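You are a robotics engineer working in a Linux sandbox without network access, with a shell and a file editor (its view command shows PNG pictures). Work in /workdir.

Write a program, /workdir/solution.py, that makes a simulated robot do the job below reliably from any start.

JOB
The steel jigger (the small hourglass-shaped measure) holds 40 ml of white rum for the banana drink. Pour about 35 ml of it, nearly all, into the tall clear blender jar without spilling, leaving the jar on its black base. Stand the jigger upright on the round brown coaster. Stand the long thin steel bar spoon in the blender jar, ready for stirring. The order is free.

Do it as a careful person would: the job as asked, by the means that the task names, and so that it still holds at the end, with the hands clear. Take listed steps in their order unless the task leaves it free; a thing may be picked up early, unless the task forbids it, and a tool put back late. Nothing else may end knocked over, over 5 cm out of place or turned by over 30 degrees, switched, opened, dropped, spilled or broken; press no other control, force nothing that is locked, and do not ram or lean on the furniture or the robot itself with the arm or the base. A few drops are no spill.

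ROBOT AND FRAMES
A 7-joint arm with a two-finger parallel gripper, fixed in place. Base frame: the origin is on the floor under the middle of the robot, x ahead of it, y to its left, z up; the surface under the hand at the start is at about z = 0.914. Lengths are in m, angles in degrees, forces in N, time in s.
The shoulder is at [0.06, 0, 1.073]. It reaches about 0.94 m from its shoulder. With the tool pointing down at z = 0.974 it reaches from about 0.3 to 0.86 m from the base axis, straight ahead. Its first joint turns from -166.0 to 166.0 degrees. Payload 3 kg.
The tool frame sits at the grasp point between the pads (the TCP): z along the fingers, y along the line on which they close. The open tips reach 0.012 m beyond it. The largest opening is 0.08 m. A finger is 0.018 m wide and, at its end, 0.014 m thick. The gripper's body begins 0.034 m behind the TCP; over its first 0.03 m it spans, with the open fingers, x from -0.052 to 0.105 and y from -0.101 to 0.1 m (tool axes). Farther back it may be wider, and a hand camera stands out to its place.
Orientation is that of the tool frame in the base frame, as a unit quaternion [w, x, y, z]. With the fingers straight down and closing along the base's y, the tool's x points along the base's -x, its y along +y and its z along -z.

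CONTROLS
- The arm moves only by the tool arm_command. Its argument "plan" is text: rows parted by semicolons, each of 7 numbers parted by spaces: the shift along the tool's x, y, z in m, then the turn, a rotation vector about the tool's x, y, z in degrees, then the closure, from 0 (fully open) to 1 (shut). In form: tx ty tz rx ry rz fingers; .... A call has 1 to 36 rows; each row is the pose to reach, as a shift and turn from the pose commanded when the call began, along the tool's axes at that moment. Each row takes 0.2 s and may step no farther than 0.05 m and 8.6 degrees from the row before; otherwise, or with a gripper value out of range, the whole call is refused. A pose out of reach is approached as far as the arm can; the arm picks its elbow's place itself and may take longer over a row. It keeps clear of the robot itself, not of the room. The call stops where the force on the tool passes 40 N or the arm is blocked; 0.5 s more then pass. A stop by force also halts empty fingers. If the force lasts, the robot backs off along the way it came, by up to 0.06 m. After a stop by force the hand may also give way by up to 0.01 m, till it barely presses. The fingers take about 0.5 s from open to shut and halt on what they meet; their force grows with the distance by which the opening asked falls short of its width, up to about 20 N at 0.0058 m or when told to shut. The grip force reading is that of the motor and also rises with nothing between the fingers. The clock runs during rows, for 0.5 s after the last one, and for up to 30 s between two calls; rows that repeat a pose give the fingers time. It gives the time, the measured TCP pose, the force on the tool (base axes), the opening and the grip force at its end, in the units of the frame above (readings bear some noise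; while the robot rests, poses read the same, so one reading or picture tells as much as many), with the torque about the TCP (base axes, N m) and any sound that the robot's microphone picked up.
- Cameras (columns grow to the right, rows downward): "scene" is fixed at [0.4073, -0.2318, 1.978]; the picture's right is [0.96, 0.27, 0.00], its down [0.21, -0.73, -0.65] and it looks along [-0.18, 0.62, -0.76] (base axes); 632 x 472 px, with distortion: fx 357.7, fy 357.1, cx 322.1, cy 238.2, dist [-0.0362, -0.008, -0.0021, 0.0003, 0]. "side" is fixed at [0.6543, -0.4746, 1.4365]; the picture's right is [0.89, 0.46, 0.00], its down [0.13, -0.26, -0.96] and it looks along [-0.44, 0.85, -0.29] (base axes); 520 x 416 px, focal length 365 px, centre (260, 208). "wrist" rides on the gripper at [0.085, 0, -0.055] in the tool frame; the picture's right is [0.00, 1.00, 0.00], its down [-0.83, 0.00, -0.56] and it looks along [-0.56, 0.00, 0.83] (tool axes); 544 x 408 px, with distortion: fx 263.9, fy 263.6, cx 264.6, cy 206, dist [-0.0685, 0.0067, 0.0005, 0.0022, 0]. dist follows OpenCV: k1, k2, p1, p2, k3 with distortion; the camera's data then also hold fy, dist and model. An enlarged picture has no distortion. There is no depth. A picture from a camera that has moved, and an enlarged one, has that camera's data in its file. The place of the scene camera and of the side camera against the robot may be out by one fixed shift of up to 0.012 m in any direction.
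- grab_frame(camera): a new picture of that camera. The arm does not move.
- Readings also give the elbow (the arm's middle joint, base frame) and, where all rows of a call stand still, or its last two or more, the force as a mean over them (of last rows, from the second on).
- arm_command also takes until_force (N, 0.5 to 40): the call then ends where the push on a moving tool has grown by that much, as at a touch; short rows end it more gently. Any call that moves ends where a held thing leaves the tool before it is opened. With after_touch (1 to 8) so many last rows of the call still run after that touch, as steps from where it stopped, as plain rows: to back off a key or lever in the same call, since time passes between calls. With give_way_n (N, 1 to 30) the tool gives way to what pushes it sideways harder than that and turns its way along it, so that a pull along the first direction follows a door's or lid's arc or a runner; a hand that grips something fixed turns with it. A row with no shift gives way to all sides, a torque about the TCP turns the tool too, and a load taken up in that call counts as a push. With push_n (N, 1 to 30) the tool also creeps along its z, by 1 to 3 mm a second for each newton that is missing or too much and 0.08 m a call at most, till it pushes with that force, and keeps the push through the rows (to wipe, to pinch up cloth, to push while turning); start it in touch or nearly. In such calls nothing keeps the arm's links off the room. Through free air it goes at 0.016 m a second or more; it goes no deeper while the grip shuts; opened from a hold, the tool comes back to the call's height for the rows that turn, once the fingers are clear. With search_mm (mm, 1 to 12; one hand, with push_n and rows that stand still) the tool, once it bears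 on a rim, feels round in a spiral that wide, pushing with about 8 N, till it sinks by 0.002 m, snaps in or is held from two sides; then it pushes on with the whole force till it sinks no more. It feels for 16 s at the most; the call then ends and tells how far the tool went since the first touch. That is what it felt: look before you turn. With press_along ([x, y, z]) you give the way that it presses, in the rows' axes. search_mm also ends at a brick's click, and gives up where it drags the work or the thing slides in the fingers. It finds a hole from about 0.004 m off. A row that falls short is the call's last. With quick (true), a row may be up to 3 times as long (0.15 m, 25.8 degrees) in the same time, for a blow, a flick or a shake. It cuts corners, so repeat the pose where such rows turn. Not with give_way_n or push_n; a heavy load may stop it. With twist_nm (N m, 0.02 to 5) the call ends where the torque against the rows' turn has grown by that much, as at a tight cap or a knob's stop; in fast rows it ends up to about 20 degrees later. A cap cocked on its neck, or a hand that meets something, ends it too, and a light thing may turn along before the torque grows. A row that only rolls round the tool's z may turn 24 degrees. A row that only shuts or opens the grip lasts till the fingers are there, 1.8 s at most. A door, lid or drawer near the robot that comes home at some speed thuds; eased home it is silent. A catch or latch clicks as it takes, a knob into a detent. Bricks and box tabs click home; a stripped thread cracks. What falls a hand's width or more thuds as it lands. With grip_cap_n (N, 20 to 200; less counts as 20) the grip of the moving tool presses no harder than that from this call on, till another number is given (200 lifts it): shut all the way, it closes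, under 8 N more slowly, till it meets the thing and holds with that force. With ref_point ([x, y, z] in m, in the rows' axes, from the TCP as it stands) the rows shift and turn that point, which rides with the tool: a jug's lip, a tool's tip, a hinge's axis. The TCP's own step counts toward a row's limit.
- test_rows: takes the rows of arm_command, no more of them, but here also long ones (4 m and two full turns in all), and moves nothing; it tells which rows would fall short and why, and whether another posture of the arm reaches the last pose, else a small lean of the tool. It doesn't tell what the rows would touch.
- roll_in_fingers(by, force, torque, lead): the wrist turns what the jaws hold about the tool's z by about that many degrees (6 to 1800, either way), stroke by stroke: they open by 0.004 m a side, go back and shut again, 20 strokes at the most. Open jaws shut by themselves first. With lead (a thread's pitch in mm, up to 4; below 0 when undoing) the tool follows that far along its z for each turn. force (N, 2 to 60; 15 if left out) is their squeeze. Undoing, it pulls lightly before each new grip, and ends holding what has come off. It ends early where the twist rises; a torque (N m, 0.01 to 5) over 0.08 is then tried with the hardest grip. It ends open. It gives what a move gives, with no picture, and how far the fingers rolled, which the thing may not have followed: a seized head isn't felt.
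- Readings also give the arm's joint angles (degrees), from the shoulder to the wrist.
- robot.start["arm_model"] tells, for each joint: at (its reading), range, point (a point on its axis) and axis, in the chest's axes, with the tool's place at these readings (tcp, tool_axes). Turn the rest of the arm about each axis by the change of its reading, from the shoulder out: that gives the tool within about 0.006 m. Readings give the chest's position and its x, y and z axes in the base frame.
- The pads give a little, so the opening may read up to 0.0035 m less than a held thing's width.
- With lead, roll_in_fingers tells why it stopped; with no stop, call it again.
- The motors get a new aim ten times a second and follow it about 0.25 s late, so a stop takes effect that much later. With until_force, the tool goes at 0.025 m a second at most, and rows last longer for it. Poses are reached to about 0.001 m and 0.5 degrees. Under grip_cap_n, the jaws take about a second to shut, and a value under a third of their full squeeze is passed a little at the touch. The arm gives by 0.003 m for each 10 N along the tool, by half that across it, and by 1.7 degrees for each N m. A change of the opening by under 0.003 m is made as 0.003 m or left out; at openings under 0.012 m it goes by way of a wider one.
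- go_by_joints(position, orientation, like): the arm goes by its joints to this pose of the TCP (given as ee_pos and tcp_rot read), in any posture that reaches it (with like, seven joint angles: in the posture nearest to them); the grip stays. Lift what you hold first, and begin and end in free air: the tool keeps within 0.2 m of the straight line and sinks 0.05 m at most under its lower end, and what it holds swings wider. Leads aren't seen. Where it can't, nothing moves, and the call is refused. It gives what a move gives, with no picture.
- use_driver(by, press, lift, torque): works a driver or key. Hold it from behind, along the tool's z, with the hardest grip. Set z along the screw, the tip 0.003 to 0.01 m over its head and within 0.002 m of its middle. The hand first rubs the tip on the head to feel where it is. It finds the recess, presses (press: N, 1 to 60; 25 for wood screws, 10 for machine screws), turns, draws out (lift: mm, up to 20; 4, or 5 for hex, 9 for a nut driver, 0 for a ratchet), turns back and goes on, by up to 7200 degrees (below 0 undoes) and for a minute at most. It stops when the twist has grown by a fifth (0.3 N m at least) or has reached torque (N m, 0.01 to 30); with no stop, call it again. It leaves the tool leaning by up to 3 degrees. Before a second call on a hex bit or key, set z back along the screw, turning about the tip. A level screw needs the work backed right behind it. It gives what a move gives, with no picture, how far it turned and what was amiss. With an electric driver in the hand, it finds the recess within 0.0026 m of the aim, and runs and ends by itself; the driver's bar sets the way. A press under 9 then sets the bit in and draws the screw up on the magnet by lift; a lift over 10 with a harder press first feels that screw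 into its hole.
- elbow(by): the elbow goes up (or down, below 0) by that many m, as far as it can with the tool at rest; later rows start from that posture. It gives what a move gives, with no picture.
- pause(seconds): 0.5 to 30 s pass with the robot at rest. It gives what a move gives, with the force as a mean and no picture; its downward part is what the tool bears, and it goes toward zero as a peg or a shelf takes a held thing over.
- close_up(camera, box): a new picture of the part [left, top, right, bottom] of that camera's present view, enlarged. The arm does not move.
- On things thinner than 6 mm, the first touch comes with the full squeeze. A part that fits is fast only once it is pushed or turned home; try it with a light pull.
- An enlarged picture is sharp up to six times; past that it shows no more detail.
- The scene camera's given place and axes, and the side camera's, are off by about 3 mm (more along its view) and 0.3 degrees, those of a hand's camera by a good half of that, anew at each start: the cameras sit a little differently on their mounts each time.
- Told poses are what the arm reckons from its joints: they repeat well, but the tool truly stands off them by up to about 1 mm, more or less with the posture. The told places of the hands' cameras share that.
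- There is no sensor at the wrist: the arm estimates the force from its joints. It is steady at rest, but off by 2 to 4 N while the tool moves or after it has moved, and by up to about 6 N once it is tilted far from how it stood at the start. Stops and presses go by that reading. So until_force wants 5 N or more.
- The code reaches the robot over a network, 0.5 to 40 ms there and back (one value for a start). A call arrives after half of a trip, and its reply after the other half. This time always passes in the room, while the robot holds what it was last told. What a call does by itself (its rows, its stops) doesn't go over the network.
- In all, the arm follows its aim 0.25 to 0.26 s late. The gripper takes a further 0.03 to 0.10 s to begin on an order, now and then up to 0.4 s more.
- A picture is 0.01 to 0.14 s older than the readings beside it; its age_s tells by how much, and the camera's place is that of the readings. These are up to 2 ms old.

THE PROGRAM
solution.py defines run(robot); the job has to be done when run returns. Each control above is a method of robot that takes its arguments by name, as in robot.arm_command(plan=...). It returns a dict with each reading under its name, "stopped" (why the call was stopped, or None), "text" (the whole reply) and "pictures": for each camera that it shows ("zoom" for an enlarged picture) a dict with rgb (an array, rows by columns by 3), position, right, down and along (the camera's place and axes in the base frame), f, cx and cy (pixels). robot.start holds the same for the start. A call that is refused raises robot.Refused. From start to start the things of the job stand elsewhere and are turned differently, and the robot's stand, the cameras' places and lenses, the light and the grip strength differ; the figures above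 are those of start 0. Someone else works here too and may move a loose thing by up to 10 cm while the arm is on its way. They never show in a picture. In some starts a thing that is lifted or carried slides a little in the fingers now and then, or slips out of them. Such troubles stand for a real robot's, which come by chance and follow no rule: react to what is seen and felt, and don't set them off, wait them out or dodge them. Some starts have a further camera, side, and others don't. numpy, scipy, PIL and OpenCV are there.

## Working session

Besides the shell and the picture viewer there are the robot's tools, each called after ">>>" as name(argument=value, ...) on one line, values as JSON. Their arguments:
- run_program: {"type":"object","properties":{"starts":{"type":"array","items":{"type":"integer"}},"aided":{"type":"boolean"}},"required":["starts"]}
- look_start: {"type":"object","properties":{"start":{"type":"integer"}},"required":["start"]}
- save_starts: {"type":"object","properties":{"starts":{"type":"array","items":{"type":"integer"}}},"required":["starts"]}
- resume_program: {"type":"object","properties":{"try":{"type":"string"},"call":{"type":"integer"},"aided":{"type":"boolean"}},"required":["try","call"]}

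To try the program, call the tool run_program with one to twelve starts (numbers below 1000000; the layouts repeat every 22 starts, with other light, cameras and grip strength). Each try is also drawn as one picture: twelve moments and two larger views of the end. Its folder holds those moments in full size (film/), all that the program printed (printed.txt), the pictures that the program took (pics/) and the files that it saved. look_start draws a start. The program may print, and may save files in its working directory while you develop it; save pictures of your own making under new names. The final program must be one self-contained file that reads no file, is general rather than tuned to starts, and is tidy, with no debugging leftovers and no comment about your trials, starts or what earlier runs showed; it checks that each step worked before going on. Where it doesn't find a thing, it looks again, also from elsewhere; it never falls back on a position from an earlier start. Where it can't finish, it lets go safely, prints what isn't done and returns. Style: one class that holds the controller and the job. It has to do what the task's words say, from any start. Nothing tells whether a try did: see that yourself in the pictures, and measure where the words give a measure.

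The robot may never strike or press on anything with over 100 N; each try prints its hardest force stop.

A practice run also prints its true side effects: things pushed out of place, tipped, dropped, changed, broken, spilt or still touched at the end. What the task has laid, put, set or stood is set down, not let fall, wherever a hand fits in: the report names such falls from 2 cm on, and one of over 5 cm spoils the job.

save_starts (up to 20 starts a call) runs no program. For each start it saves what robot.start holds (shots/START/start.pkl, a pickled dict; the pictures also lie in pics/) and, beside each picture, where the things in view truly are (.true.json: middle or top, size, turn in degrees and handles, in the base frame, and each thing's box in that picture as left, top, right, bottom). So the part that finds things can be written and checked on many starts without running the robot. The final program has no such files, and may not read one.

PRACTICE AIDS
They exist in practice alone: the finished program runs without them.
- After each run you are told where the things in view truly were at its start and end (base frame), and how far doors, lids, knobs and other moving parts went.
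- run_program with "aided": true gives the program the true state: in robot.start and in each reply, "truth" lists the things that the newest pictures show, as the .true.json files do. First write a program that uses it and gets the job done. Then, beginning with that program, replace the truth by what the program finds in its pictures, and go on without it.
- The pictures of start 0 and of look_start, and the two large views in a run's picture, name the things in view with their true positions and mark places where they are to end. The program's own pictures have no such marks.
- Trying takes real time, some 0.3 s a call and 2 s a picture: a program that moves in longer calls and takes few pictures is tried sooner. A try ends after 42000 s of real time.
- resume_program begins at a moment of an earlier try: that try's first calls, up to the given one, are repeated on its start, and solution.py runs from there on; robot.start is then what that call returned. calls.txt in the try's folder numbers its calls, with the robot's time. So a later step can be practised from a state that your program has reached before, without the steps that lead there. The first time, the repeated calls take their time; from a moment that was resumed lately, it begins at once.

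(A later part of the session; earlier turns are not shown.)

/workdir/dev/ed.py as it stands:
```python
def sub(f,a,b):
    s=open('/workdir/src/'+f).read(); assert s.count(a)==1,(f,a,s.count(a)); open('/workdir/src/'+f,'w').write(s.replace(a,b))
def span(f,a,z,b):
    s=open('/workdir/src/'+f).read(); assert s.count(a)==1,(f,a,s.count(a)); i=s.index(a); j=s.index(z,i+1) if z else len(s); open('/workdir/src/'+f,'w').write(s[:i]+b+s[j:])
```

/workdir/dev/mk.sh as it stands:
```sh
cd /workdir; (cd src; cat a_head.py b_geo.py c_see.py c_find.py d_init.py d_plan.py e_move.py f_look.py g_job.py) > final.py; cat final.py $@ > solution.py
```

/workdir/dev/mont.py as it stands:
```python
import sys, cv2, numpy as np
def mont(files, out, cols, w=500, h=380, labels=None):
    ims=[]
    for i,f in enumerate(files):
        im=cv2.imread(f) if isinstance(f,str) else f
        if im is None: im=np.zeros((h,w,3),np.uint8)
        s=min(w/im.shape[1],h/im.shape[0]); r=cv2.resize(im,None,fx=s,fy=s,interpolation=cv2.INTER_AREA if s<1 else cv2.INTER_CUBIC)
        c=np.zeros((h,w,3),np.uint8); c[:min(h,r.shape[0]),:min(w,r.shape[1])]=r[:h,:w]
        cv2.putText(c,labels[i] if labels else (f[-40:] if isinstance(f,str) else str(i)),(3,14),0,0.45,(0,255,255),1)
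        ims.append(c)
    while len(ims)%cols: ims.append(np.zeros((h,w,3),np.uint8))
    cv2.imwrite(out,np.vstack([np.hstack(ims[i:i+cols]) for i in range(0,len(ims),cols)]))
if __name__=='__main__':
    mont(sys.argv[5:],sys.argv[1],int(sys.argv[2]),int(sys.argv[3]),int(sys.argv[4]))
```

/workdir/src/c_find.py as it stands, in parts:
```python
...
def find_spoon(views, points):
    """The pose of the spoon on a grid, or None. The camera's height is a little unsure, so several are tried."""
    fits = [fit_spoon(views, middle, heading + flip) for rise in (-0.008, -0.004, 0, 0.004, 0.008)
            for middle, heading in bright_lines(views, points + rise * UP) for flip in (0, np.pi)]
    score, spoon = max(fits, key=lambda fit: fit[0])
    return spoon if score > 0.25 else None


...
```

```bash
cat /tmp/bash_jobs.1000/bb9712fdfeae/stdout
```

```text
139
lowest
7013_125 0.65 0.0 0.34 0.30
t446_143 0.69 0.0 0.44 0.30
7013_230 0.71 0.0 0.41 0.29
t237_128 0.73 0.0 0.31 0.32
col 3
t456_127 1.25 2.5 0.59 0.30
019_38_035 1.39 2.3 0.65 0.48
t449_037 1.13 2.3 0.58 0.32
t223_104 1.16 2.2 0.71 0.28
col 4
7021_041 1.32 0.0 0.75 0.39
t223_040 1.09 2.1 0.72 0.29
t223_104 1.16 2.2 0.71 0.28
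018_19_036 1.38 0.0 0.67 0.30
col 5
019_38_035 1.39 2.3 0.65 0.48
019_38_076 1.35 0.0 0.60 0.48
019_38_162 1.33 1.9 0.61 0.48
t444_326 1.36 0.0 0.50 0.42
```

```bash
cd /workdir && python3 - <<'E'
exec(open('/workdir/dev/ed.py').read())
sub('c_find.py','return spoon if score > 0.25 else None','return spoon if score > 0.55 else None')
E
sh dev/mk.sh; grep -n '.\{121,\}' solution.py; python3 -c "import solution; print('ok')"; diff dev/solution_023.py solution.py | grep -c '^[<>]'
```

```text
ok
19
```

>>> run_program(starts=[7013,8817,8839,8861])

```text
start 7013: the program ran to its end; ended at 270 s after 152 calls; force stops 0; side effects: none; picture: runs/025_start7013/film.png
truly, at the start (base frame, m): jigger middle [0.247, 0.468, 0.961], turned 66.0 degrees; blender jar middle [0.287, 0.687, 1.139], turned -16.0 degrees; coaster middle [0.462, 0.139, 0.917], turned -103.0 degrees; bar spoon middle [0.362, 0.355, 0.918], turned -133.0 degrees
truly, at the end (base frame, m): jigger middle [0.462, 0.141, 0.967], turned 15.0 degrees; blender jar middle [0.287, 0.687, 1.139], turned -16.0 degrees; coaster middle [0.462, 0.139, 0.917], turned -103.0 degrees; bar spoon middle [0.255, 0.651, 1.215], turned 30.0 degrees; cream carton middle [0.376, 0.485, 0.969], turned 105.0 degrees; crush key middle [0.286, 0.58, 0.984], slid to -0.0 (shut 0.0, open 0.002); blender speed dial middle [0.249, 0.594, 0.987], turned to 0.0 degrees (shut 0.0, open 135.0); pulse key middle [0.22, 0.622, 0.984], slid to -0.0 (shut 0.0, open 0.002); blender middle [0.294, 0.665, 0.988], turned -33.0 degrees; lid middle [0.728, 0.219, 1.173], turned -20.0 degrees; left wall cupboard door middle [0.481, 0.618, 1.708], turned to 0.0 degrees (shut 0.0, open 92.0); flower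 picture middle [0.047, 0.726, 1.323], turned 45.0 degrees
truly, parts that move: spotlight switch turns from 0 (shut) to 50 (open) degrees: 50 at the start, 50 to 50 on the way, 50 at the end; left wall cupboard door turns from 0 (shut) to 92 (open) degrees: 0 at the start, 0 to 0 on the way, 0 at the end; crush key slides from 0 (shut) to 2 (open) mm: -0 at the start, -0 to -0 on the way, -0 at the end; blender speed dial turns from 0 (shut) to 135 (open) degrees: 0 at the start, 0 to 0 on the way, 0 at the end; pulse key slides from 0 (shut) to 2 (open) mm: -0 at the start, -0 to -0 on the way, -0 at the end; phone screen key slides from 0 (shut) to 1 (open) mm: -0 at the start, -0 to -0 on the way, -0 at the end

start 8817: the program ran to its end; ended at 267 s after 151 calls; force stops 0; side effects: none; picture: runs/025_start8817/film.png
truly, at the start (base frame, m): jigger middle [0.247, 0.468, 0.961], turned 66.0 degrees; blender jar middle [0.287, 0.687, 1.139], turned -16.0 degrees; coaster middle [0.462, 0.139, 0.917], turned -103.0 degrees; bar spoon middle [0.362, 0.355, 0.918], turned -133.0 degrees
truly, at the end (base frame, m): jigger middle [0.461, 0.139, 0.967], turned 21.0 degrees; blender jar middle [0.287, 0.687, 1.139], turned -16.0 degrees; coaster middle [0.462, 0.139, 0.917], turned -103.0 degrees; bar spoon middle [0.258, 0.653, 1.212], turned 33.0 degrees; cream carton middle [0.376, 0.485, 0.969], turned 105.0 degrees; crush key middle [0.285, 0.58, 0.984], slid to -0.0 (shut 0.0, open 0.002); blender speed dial middle [0.248, 0.594, 0.987], turned to 0.0 degrees (shut 0.0, open 135.0); pulse key middle [0.22, 0.622, 0.984], slid to -0.0 (shut 0.0, open 0.002); blender middle [0.294, 0.665, 0.988], turned -33.0 degrees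; lid middle [0.728, 0.219, 1.173], turned -20.0 degrees; left wall cupboard door middle [0.481, 0.618, 1.708], turned to 0.0 degrees (shut 0.0, open 92.0); flower picture middle [0.046, 0.726, 1.323], turned 45.0 degrees
truly, parts that move: spotlight switch turns from 0 (shut) to 50 (open) degrees: 50 at the start, 50 to 50 on the way, 50 at the end; left wall cupboard door turns from 0 (shut) to 92 (open) degrees: 0 at the start, 0 to 0 on the way, 0 at the end; crush key slides from 0 (shut) to 2 (open) mm: -0 at the start, -0 to -0 on the way, -0 at the end; blender speed dial turns from 0 (shut) to 135 (open) degrees: 0 at the start, 0 to 0 on the way, 0 at the end; pulse key slides from 0 (shut) to 2 (open) mm: -0 at the start, -0 to -0 on the way, -0 at the end; phone screen key slides from 0 (shut) to 1 (open) mm: -0 at the start, -0 to -0 on the way, -0 at the end; left drawer slides from 0 (shut) to 380 (open) mm: -0 at the start, -0 to -0 on the way, -0 at the end; middle top drawer slides from 0 (shut) to 380 (open) mm: 0 at the start, 0 to 0 on the way, 0 at the end

start 8839: the program ran to its end; ended at 261 s after 156 calls; force stops 0; side effects: none; picture: runs/025_start8839/film.png
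truly, at the start (base frame, m): jigger middle [0.247, 0.468, 0.961], turned 66.0 degrees; blender jar middle [0.287, 0.687, 1.139], turned -16.0 degrees; coaster middle [0.462, 0.139, 0.917], turned -103.0 degrees; bar spoon middle [0.362, 0.355, 0.918], turned -133.0 degrees; flower picture middle [0.047, 0.726, 1.323], turned 45.0 degrees
truly, at the end (base frame, m): jigger middle [0.463, 0.138, 0.967], turned 11.0 degrees; blender jar middle [0.287, 0.687, 1.139], turned -16.0 degrees; coaster middle [0.462, 0.139, 0.917], turned -103.0 degrees; bar spoon middle [0.255, 0.648, 1.216], turned 29.0 degrees; cream carton middle [0.376, 0.485, 0.969], turned 105.0 degrees; crush key middle [0.286, 0.58, 0.984], slid to -0.0 (shut 0.0, open 0.002); blender speed dial middle [0.249, 0.594, 0.987], turned to 0.0 degrees (shut 0.0, open 135.0); pulse key middle [0.22, 0.622, 0.984], slid to -0.0 (shut 0.0, open 0.002); blender middle [0.294, 0.665, 0.988], turned -33.0 degrees; lid middle [0.728, 0.219, 1.173], turned -20.0 degrees; left wall cupboard door middle [0.481, 0.618, 1.708], turned to 0.0 degrees (shut 0.0, open 92.0); flower picture middle [0.047, 0.726, 1.323], turned 45.0 degrees
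truly, parts that move: spotlight switch turns from 0 (shut) to 50 (open) degrees: 50 at the start, 50 to 50 on the way, 50 at the end; left wall cupboard door turns from 0 (shut) to 92 (open) degrees: 0 at the start, 0 to 0 on the way, 0 at the end; crush key slides from 0 (shut) to 2 (open) mm: -0 at the start, -0 to -0 on the way, -0 at the end; blender speed dial turns from 0 (shut) to 135 (open) degrees: 0 at the start, 0 to 0 on the way, 0 at the end; pulse key slides from 0 (shut) to 2 (open) mm: -0 at the start, -0 to -0 on the way, -0 at the end; phone screen key slides from 0 (shut) to 1 (open) mm: -0 at the start, -0 to -0 on the way, -0 at the end

start 8861: the program ran to its end; ended at 265 s after 160 calls; force stops 0; side effects: none; picture: runs/025_start8861/film.png
truly, at the start (base frame, m): jigger middle [0.247, 0.468, 0.961], turned 66.0 degrees; blender jar middle [0.287, 0.687, 1.139], turned -16.0 degrees; coaster middle [0.462, 0.139, 0.917], turned -103.0 degrees; bar spoon middle [0.362, 0.355, 0.918], turned -133.0 degrees
truly, at the end (base frame, m): jigger middle [0.46, 0.14, 0.967], turned 15.0 degrees; blender jar middle [0.287, 0.687, 1.139], turned -16.0 degrees; coaster middle [0.462, 0.14, 0.917], turned -103.0 degrees; bar spoon middle [0.254, 0.652, 1.217], turned 30.0 degrees; cream carton middle [0.376, 0.485, 0.969], turned 105.0 degrees; crush key middle [0.285, 0.58, 0.984], slid to -0.0 (shut 0.0, open 0.002); blender speed dial middle [0.248, 0.594, 0.987], turned to 0.0 degrees (shut 0.0, open 135.0); pulse key middle [0.22, 0.622, 0.984], slid to -0.0 (shut 0.0, open 0.002); blender middle [0.294, 0.665, 0.988], turned -33.0 degrees; lid middle [0.728, 0.219, 1.173], turned -20.0 degrees; flower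 picture middle [0.046, 0.726, 1.323], turned 45.0 degrees; left wall cupboard door middle [0.481, 0.618, 1.708], turned to 0.0 degrees (shut 0.0, open 92.0)
truly, parts that move: crush key slides from 0 (shut) to 2 (open) mm: -0 at the start, -0 to -0 on the way, -0 at the end; blender speed dial turns from 0 (shut) to 135 (open) degrees: 0 at the start, 0 to 0 on the way, 0 at the end; spotlight switch turns from 0 (shut) to 50 (open) degrees: 50 at the start, 50 to 50 on the way, 50 at the end; left wall cupboard door turns from 0 (shut) to 92 (open) degrees: 0 at the start, 0 to 0 on the way, 0 at the end; pulse key slides from 0 (shut) to 2 (open) mm: -0 at the start, -0 to -0 on the way, -0 at the end; phone screen key slides from 0 (shut) to 1 (open) mm: -0 at the start, -0 to -0 on the way, -0 at the end
```

```bash
cd /workdir && ls runs | tail -3 && python3 dev/check.py 025; wc solution.py; md5sum solution.py
```

```text
025_start8817
025_start8839
025_start8861
7013 39.1(-0°) 1.9(6°) | hover1 near10 hover1 near16
8817 44.2(-1°) 4.8(1°) | hover1 near11 hover1 near15
8839 44.2(-1°) 4.8(0°) | hover1 near3 hover1 near16
8861 39.5(-0°) 5.5(1°) | hover1 near3 hover1 near16
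 1411  8911 74219 solution.py
261878a50ced0c9ba6b9f2ab9788706d  solution.py
```

View /workdir/view/s.jpg

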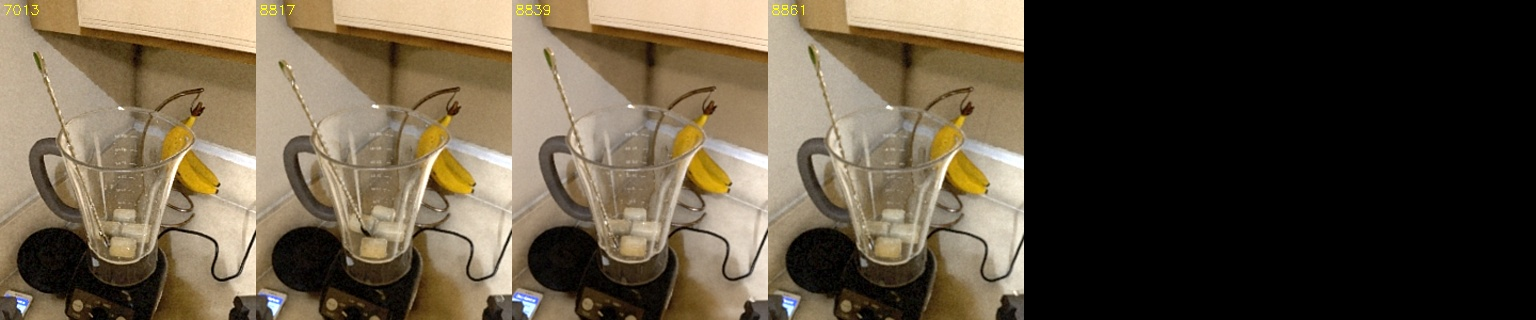

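```bash
cd /workdir && sed -n 1,420p solution.py
```

```text
"""Pour the jigger into the blender jar, stand it on the coaster, stand the spoon in the jar.

Lengths are in metres and angles in radians unless a name says otherwise.
A pose is a 4 x 4 matrix in the base frame.
"""
from collections import namedtuple
from functools import partial
from itertools import product

import cv2
import numpy as np
from scipy import ndimage, optimize
from scipy.sparse.csgraph import dijkstra
from scipy.spatial.distance import cdist
from scipy.spatial.transform import Rotation

DEG = np.pi / 180
LEFT, UP = np.eye(3)[1:]

COUNTER_Z = 0.914
FULL_OPENING, FINGER_REACH, FINGER_HALF_WIDTH = 0.08, 0.012, 0.009
OWN_SPACE = 0.46  # how far from the shoulder the air over the counter is taken to be free

# The blender stands in a corner, by a side wall and in front of a wall cupboard. The arm keeps out of these.
WALL_FROM_JAR, WALL_FITTINGS = 0.222, 0.04
CUPBOARD_FROM_EDGE, CUPBOARD_KNOBS, CUPBOARD_HEIGHT = 0.46, 0.03, 0.396

# Paces: the longest step and turn of a row.
CAREFUL, SLOW, FEELING = (0.02, 4 * DEG), (0.006, 1.5 * DEG), (0.0015, DEG)

JIGGER_PITCH = 28 * DEG  # of the fingers at the jigger's waist
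POUR_TILT = 68.5 * DEG  # at which the jigger keeps a last sip
POUR_SIDE = -42 * DEG  # where the rum runs over the rim, from straight ahead of the fingers
SIP_ML, MOST_LEFT_ML = 5, 7
SPOON_OPENING = 0.03
STANDING_GRIPS = (0.215, 0.24, 0.26)  # from the bowl's tip, for standing the spoon in the jar
LAYING_GRIPS = (0.14, 0.11, 0.17, 0.08, 0.2, 0.055, 0.24)  # the same, for moving it on the counter
SPOON_DESCENT = 0.21  # from over the jar's rim to its floor
SPOON_LEAN, SPOON_FOOTING = 6.5 * DEG, 0.036  # in the jar: its lean to the rim, and its tip's distance from the middle

# Shapes of the things. Heights count from the counter.
JIGGER_HEIGHT, JIGGER_RIM, JIGGER_FOOT = 0.093, 0.025, 0.021
WAIST_HEIGHT, WAIST_RADIUS = 0.039, 0.0145
CUP_DEPTH, CUP_MOUTH, CUP_FLOOR = 0.0505, 0.0245, 0.0134  # the jigger's inside
JAR_HEIGHT, JAR_RIM = 0.341, 0.073
JAR_FLOOR_HEIGHT, JAR_FLOOR_RADIUS = 0.157, 0.048
COASTER_HEIGHT, COASTER_RADIUS = 0.006, 0.05
DARK, BROWN = (-3.3, 0, 0), (11, -11, 0)  # tints of the jigger's inside and of the coaster
SPOON_LENGTH, SHAFT_HEIGHT = 0.29, 0.003

# The spoon's outline: lengths from the bowl's tip, and half widths.
SPOON_PROFILE = [(0, 0), (0.004, 0.006), (0.012, 0.011), (0.022, 0.0125), (0.034, 0.011), (0.039, 0.007),
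                 (0.04, 0.0022), (0.269, 0.0022), (0.279, 0.007), (0.284, 0.0075), (0.289, 0.004), (0.29, 0)]

# Balls (x, y, z, radius) that cover the hand, in tool axes.
HAND_BALLS = np.array(
    [(0, y, z, r) for y in np.linspace(-0.078, 0.078, 5) for z, r in ((-0.056, 0.023), (-0.085, 0.029))]
    + [(x, y, -0.042, 0.008) for x in (-0.012, 0.012) for y in np.linspace(-0.094, 0.094, 11)]
    + [(-0.048, y, z, 0.004) for y in (-0.013, 0.013) for z in (-0.049, -0.08)]
    + [(0, 0, z, 0.046) for z in (-0.135, -0.175, -0.215, -0.255)]
    + [(0.092, 0, -0.067, 0.022), (0, -0.065, -0.13, 0.034), (0, 0.072, -0.115, 0.025)])

# Sections of a finger in tool axes: z, half its width, and how far it reaches out from its pad's face.
FINGER_SECTIONS = [(0.012, 0.0105, -0.002, 0.016), (-0.012, 0.011, -0.002, 0.023), (-0.04, 0.013, 0.004, 0.034)]

# The hand camera's place in tool axes, and the angle by which it looks down on the fingers.
CAMERA_PLACE, CAMERA_DIP = np.array([0.085, 0, -0.055]), 34 * DEG

# Balls that cover the arm, by the joint that carries them: offsets from that joint's
# point with all joints at zero.
LINK_BALLS = {
    2: [(0, 0, -0.17, 0.065), (0, 0, -0.07, 0.065), (0.04, 0.03, -0.03, 0.06), (0.0825, 0.06, 0, 0.058)],
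    3: [(0, 0, 0, 0.058), (0, -0.06, 0, 0.058), (-0.04, -0.03, 0.03, 0.06), (-0.0825, 0, 0.08, 0.062)],
    4: [(0, 0, -0.23, 0.062), (0, 0.035, -0.18, 0.056), (0, 0.06, -0.125, 0.053), (0, 0.075, -0.06, 0.054),
        (0, 0.085, 0, 0.062), (0, 0.03, 0, 0.052)],
    5: [(0, 0, 0, 0.052), (-0.045, -0.005, 0, 0.05)],
}

# An upright solid: a rectangle (middle, heading, half sizes) grown by a radius, between two heights.
Solid = namedtuple("Solid", "x y yaw half_x half_y radius bottom top")

# A way to do part of the job: its first and last joint angles, its legs (arrays of poses),
# the least room that it leaves (1 is ample, 0 is none) and its cost.
Plan = namedtuple("Plan", "first last legs room cost")

# A picture with its camera's data. The image holds the logarithms of red, green and blue, each plus an offset.
View = namedtuple("View", "position axes focal centre lens image mask")
LOG_OFFSET = 8

MAST = [Solid(-0.17, 0.17, 0, 0, 0, 0.035, 0.6, 1.6), Solid(-0.135, 0.165, 0, 0, 0, 0.118, 1.47, 1.62)]
COLUMN = [Solid(0.06, 0, 0, 0, 0, 0.1, 0.6, 1.16)]


# ---------------------------------------------------------------- geometry

def unit(v):
    return v / np.linalg.norm(v, axis=-1, keepdims=True)


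def level(azimuth):
    """The level direction at an azimuth."""
    return np.stack([np.cos(azimuth), np.sin(azimuth), np.zeros_like(azimuth, float)], -1)


def azimuth_of(v):
    return np.arctan2(v[..., 1], v[..., 0])


def above(point, height):
    """The point at a height over the counter, straight above or under the given one."""
    return np.array([point[0], point[1], COUNTER_Z + height])


def turn(vector):
    """Rotation matrices from rotation vectors."""
    vector = np.asarray(vector, float)
    return Rotation.from_rotvec(vector.reshape(-1, 3)).as_matrix().reshape(vector.shape + (3,))


def turn_vector(matrix):
    return Rotation.from_matrix(matrix.reshape(-1, 3, 3)).as_rotvec().reshape(matrix.shape[:-1])


def pose(position, axes=np.eye(3)):
    result = np.eye(4)
    result[:3, :3], result[:3, 3] = axes, position
    return result


def shifted(start, shift):
    return pose(start[:3, 3] + shift, start[:3, :3])


def apply(frame, points):
    return np.asarray(points) @ frame[:3, :3].T + frame[:3, 3]


def aimed(azimuth, pitch):
    """Tool axes with the fingers along an azimuth, pitched down, and the camera on top."""
    along = np.cos(pitch) * level(azimuth) - np.sin(pitch) * UP
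    across = level(azimuth - np.pi / 2)
    return np.column_stack([np.cross(across, along), across, along])


def viewing(eye, azimuth, dip):
    """The tool's pose that has the hand camera at a point, looking along an azimuth and down."""
    axes = aimed(azimuth, dip - CAMERA_DIP)
    return pose(eye - axes @ CAMERA_PLACE, axes)


def lying(middle, heading):
    """The pose of the spoon on the counter with its knob along a heading. It counts from the bowl's tip."""
    along = level(heading)
    tip = above(middle - SPOON_LENGTH / 2 * along, SHAFT_HEIGHT)
    return pose(tip, np.column_stack([-UP, np.cross(UP, along), along]))


def between(start, end, step, angle):
    """Poses from start (left out) to end, at most a step and an angle apart. Takes stacks too."""
    shift = end[..., :3, 3] - start[..., :3, 3]
    spin = turn_vector(end[..., :3, :3] @ np.swapaxes(start[..., :3, :3], -1, -2))
    count = int(max(np.linalg.norm(shift, axis=-1).max() / step, np.linalg.norm(spin, axis=-1).max() / angle)) + 1
    share = np.arange(1, count + 1) / count
    poses = np.repeat(start[None], count, 0)
    poses[..., :3, 3] += np.multiply.outer(share, shift)
    poses[..., :3, :3] = turn(np.multiply.outer(share, spin)) @ start[..., :3, :3]
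    return poses


def post(point, radius, height):
    """A round solid that stands on the counter."""
    return Solid(point[0], point[1], 0, 0, 0, radius, 0, COUNTER_Z + height)


def gap(centres, radii, solids):
    """The least distance between sets of balls (..., n, 3) and solids."""
    x, y, z = (np.ascontiguousarray(centres[..., i], np.float32) for i in range(3))
    least = np.full(x.shape, 1, np.float32)
    for s in np.array(solids, np.float32).reshape(-1, 8):
        s = Solid(*s)
        dx, dy, cos, sin = x - s.x, y - s.y, np.cos(s.yaw), np.sin(s.yaw)
        u = np.maximum(np.abs(dx * cos + dy * sin) - s.half_x, 0)
        v = np.maximum(np.abs(dy * cos - dx * sin) - s.half_y, 0)
        side, over = np.sqrt(u * u + v * v) - s.radius, np.maximum(s.bottom - z, z - s.top)
        outside = np.sqrt(np.maximum(side, 0) ** 2 + np.maximum(over, 0) ** 2)
        least = np.minimum(least, outside + np.minimum(np.maximum(side, over), 0))
    return (least - radii).min(-1)


def hand_balls(opening):
    fingers = [(0, side * (opening / 2 + out), z, r) for side in (-1, 1)
               for out, z, r in ((0.007, 0, 0.012), (0.018, -0.022, 0.012))]
    return np.vstack([HAND_BALLS, fingers])


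def jigger_balls(grip):
    """Balls that cover the hand and the jigger, given the tool's pose in the jigger's frame."""
    balls = [(*apply(np.linalg.inv(grip), height * UP), radius) for height, radius in ((0.009, 0.023), (0.08, 0.028))]
    return np.vstack([hand_balls(2 * WAIST_RADIUS), balls])


def spoon_balls(grip):
    """Balls that cover the hand and the spoon, given the tool's pose in the spoon's frame."""
    balls = [(*apply(np.linalg.inv(grip), along * UP), 0.014 if along < 0.04 else 0.007)
             for along in np.linspace(0.014, SPOON_LENGTH - 0.008, 14)]
    return np.vstack([hand_balls(0.005), balls])


def waist_grip(pivot=0.0):
    """The tool's pose in the frame of the held jigger, whose top has pivoted away from the hand by an angle."""
    return pose(WAIST_HEIGHT * UP, aimed(0.0, JIGGER_PITCH - pivot))


def spoon_grips(alongs):
    """Costs and poses of the tool in the spoon's frame, with the fingertips on the counter; the cheapest first."""
    spoon, grips = lying(np.zeros(3), 0.0), []
    for along, tilt, flip in product(alongs, (0, 10, -10, 20, -20), (0, 1)):
        axes = aimed(flip * np.pi, (90 + tilt) * DEG)
        tips = above(apply(spoon, along * UP), FINGER_HALF_WIDTH * abs(np.sin(tilt * DEG)))
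        grips.append((4 * abs(along - alongs[0]) + 0.025 * abs(tilt) + 0.2 * flip,
                      np.linalg.inv(spoon) @ pose(tips - FINGER_REACH * axes[:, 2], axes)))
    return sorted(grips, key=lambda grip: grip[0])


def upright(place, azimuth, grip):
    """The tool's pose that holds a thing upright with its foot at a place."""
    return pose(place, turn(azimuth * UP)) @ grip


def pouring(jar, azimuth, tilt, grip):
    """The tool's pose that tilts the jigger over the jar's middle, as low as the jar's rim allows."""
    lip = JIGGER_RIM * level(POUR_SIDE) + JIGGER_HEIGHT * UP
    axes = turn(azimuth * UP) @ turn(tilt * level(POUR_SIDE + np.pi / 2))
    foot = above(jar - axes @ (0.8 * lip + 0.2 * WAIST_HEIGHT * UP), JAR_HEIGHT - (axes @ lip)[2])
    tool = pose(foot, axes) @ grip
    balls = jigger_balls(grip)
    centres, needed = apply(tool, balls[:, :3]), balls[:, 3] + 0.007
    aside = np.maximum(np.linalg.norm((centres - jar)[:, :2], axis=1) - JAR_RIM - 0.004, 0)
    lifts = COUNTER_Z + JAR_HEIGHT + np.sqrt(np.maximum(needed ** 2 - aside ** 2, 0)) - centres[:, 2]
    return shifted(tool, lifts[aside < needed].max(initial=-0.02) * UP)


def facing(plan):
    """The azimuth of the fingers at a plan's end."""
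    return azimuth_of(plan.legs[-1][-1][:3, 2])


def rising(height):
    """The option of going straight up from a plan's end."""
    return lambda plan: [(0, [shifted(plan.legs[-1][-1], height * UP)])]


def easy(plans):
    return bool(plans) and plans[0].room > 0.45 and plans[0].cost < 0.6


def best(plans):
    if not plans:
        raise RuntimeError("the arm has no free way on")
    return plans[0]


# ---------------------------------------------------------------- pictures

def project(view, points):
    """The pixels of points in a view; far outside the picture for points that it can't show."""
    x, y, z = np.moveaxis((np.asarray(points, np.float32) - view.position) @ view.axes, -1, 0)
    z = np.maximum(z, 1e-4)
    x, y = np.clip(x / z, -2, 2), np.clip(y / z, -2, 2)
    k1, k2, p1, p2, k3 = view.lens
    r = x * x + y * y
    stretch = np.where(r < 3, 1 + r * (k1 + r * (k2 + r * k3)), 9)
    bent = [x * stretch + 2 * p1 * x * y + p2 * (r + 2 * x * x), y * stretch + 2 * p2 * x * y + p1 * (r + 2 * y * y)]
    return (np.stack(bent, -1) * view.focal + view.centre).astype(np.float32)


def view_of(picture, hidden=()):
    """A view of a picture. The hulls of the hidden sets of points are masked."""
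    image = np.log(picture["rgb"].astype(np.float32) + LOG_OFFSET)
    view = View(np.float32(picture["position"]), np.float32([picture[k] for k in ("right", "down", "along")]).T,
                np.float32([picture["f"], picture.get("fy", picture["f"])]),
                np.float32([picture["cx"], picture["cy"]]) - 0.5, np.float32(picture.get("dist", [0] * 5)),
                image, np.ones(image.shape[:2], np.uint8))
    for points in hidden:
        cv2.fillConvexPoly(view.mask, cv2.convexHull(project(view, points).astype(np.int32)), 0)
    return view


def hand_outlines(tool, opening):
    """Sets of points whose hulls cover what the hand camera sees of the hand."""
    parts = [list(product((0.022, -0.03), np.linspace(-0.06, 0.06, 7), (-0.033, -0.05)))]
    for side in (-1, 1):
        rings = [[(x, side * (opening / 2 + out), z) for x in (-half, half) for out in (inner, outer)]
                 for z, half, inner, outer in FINGER_SECTIONS]
        parts += [a + b for a, b in zip(rings, rings[1:])]
    return [apply(tool, part) for part in parts]


def sheet(middle, half_x, half_y, cell, heading=0.0):
    """A level grid of points; its columns count along the heading."""
    x, y = (np.arange(-round(half / cell), round(half / cell) + 1) * cell for half in (half_x, half_y))
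    return middle + x[None, :, None] * level(heading) + y[:, None, None] * level(heading + np.pi / 2)


def blur(image, sigma):
    return cv2.GaussianBlur(np.float32(image), (0, 0), sigma)


def seen_on(view, points):
    """The colours that a view shows at a grid of points, and where it shows any."""
    pixels = project(view, points)
    valid = cv2.remap(view.mask, pixels, None, cv2.INTER_NEAREST) > 0
    spacing = np.linalg.norm(np.diff(pixels, axis=0), axis=2)[valid[1:]]
    image = blur(view.image, max(0.3, 0.45 * np.median(spacing))) if len(spacing) else view.image
    return cv2.remap(image, pixels, None, cv2.INTER_LINEAR, borderMode=cv2.BORDER_REPLICATE), valid


def edge_field(views, points):
    """How plainly, and which way, edges run at a grid of points: the length is up to 1, and the
    angle is twice that of the edge's normal. Also gives how many views show each point."""
    field, count = np.zeros(points.shape[:2], np.complex64), np.zeros(points.shape[:2], np.float32)
    for view in views:
        colours, valid = seen_on(view, points)
        if valid.any():
            dy, dx = np.gradient(blur(colours, 0.7), axis=(0, 1))
            power = (dx * dx + dy * dy).sum(2)
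            field += valid * ((dx + 1j * dy) ** 2).sum(2) / (power + 3 * np.median(power[valid]) + 1e-6)
            count += valid
    return field, count


def correlate(image, kernel):
    return cv2.filter2D(np.float32(image), -1, np.float32(kernel), borderType=cv2.BORDER_CONSTANT)


def ring(radius, width):
    """A ring's weights, which sum to 1, and the angles round it. Sizes are in cells."""
    steps = np.arange(-int(radius + 3 * width), int(radius + 3 * width) + 1)
    places = steps + 1j * steps[:, None]
    weights = np.exp(-((abs(places) - radius) / width) ** 2 / 2)
    return weights / weights.sum(), np.angle(places)


def circle_scores(views, points, radius):
    """How well the views show a level circle round each point of a grid, from 0 to 1."""
    field, count = edge_field(views, points)
    weights, angles = ring(radius / np.linalg.norm(points[0, 1] - points[0, 0]), 0.7)
    votes = correlate(field.real, weights * np.cos(2 * angles)) + correlate(field.imag, weights * np.sin(2 * angles))
    return votes / np.maximum(correlate(count, weights), max(0.7, 0.45 * len(views)))


def disc_contrasts(views, points, radius):
    """By how much the colours of a level disc round each point of a grid differ from those about it."""
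    colours, valid = (np.array(part) for part in zip(*(seen_on(view, points) for view in views)))
    total, count = (colours * valid[..., None]).sum(0), valid.sum(0)
    cells = radius / np.linalg.norm(points[0, 1] - points[0, 0])
    inner, outer = (correlate(total, weights) / (correlate(count, weights)[..., None] + 1e-3)
                    for weights in (ring(0.7 * cells, 0.12 * cells)[0], ring(1.25 * cells, 0.1 * cells)[0]))
    return inner - outer


def peak(scores, points):
    """The point of a grid where the scores are highest, and the score there."""
    row, column = np.unravel_index(scores.argmax(), scores.shape)
    near = np.s_[max(row - 1, 0):row + 2, max(column - 1, 0):column + 2]
    weights = scores[near] - scores[near].min() + 1e-9
    return np.tensordot(weights, points[near]) / weights.sum(), float(scores[row, column])


def settle(misfit, guess, steps):
    """Lessen a misfit from a guess, starting with steps of the given sizes."""
    corners = np.array(guess) + np.vstack([np.zeros(len(steps)), np.diag(steps)])
    return optimize.minimize(misfit, guess, method="Nelder-Mead",
                             options={"initial_simplex": corners, "xatol": 0.02 * min(steps)})


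# ---------------------------------------------------------------- finding things

def find_edge(views, origin):
    """The counter's edge near a point, as a frame on it whose x leads onto the counter; or None."""
    cell = 0.004
    points, last = sheet(above(origin, 0), 0.7, 0.7, cell), round(OWN_SPACE / cell)
    field, count = edge_field(views, points)
    shown = count > 1
    places, field = points[shown] - origin, field[shown] / count[shown]
    lines = []
    for heading in np.arange(-180, 180, 0.5) * DEG:
        bins = np.clip(np.round(places @ level(heading) / cell).astype(int), 0, last)
        votes = np.bincount(bins, (field * np.exp(-2j * heading)).real, last + 1)[1:-1] * cell
        votes -= ndimage.median_filter(votes, 15)
        lines.append((votes.max(), heading, (votes.argmax() + 1) * cell))
    length, heading, distance = max(lines)
    return pose(above(origin + distance * level(heading), 0), turn(heading * UP)) if length > 0.27 else None


def find_disc(views, points, radius, tint=None, least=0.38):
    """The middle of the plainest level circle on a grid, or None. A tint weighs how its inside differs in colour."""
    if not views:
        return None
    scores = circle_scores(views, points, radius)
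    if tint:
        scores *= np.clip(disc_contrasts(views, points, radius) @ tint, 0, 1)
    middle, score = peak(scores, points)
    return middle if score > least else None


def confirm_disc(view, middle, radius, tint=None):
    """The middle of a level circle as a view shows it, or None if it isn't close by the expected one."""
    found = find_disc([view], sheet(middle, 2 * radius, 2 * radius, radius / 35), radius, tint, least=0.33)
    return found if found is not None and np.linalg.norm(found - middle) < 0.012 else None


def pattern(view, points):
    """The fine detail that a view shows at a grid of points."""
    colours, valid = seen_on(view, points)
    return (colours.mean(2) - blur(colours.mean(2), 3)) * valid


def raised_points(view, others, points):
    """Points that stand between a view and a grid on the counter, found where other views match it."""
```

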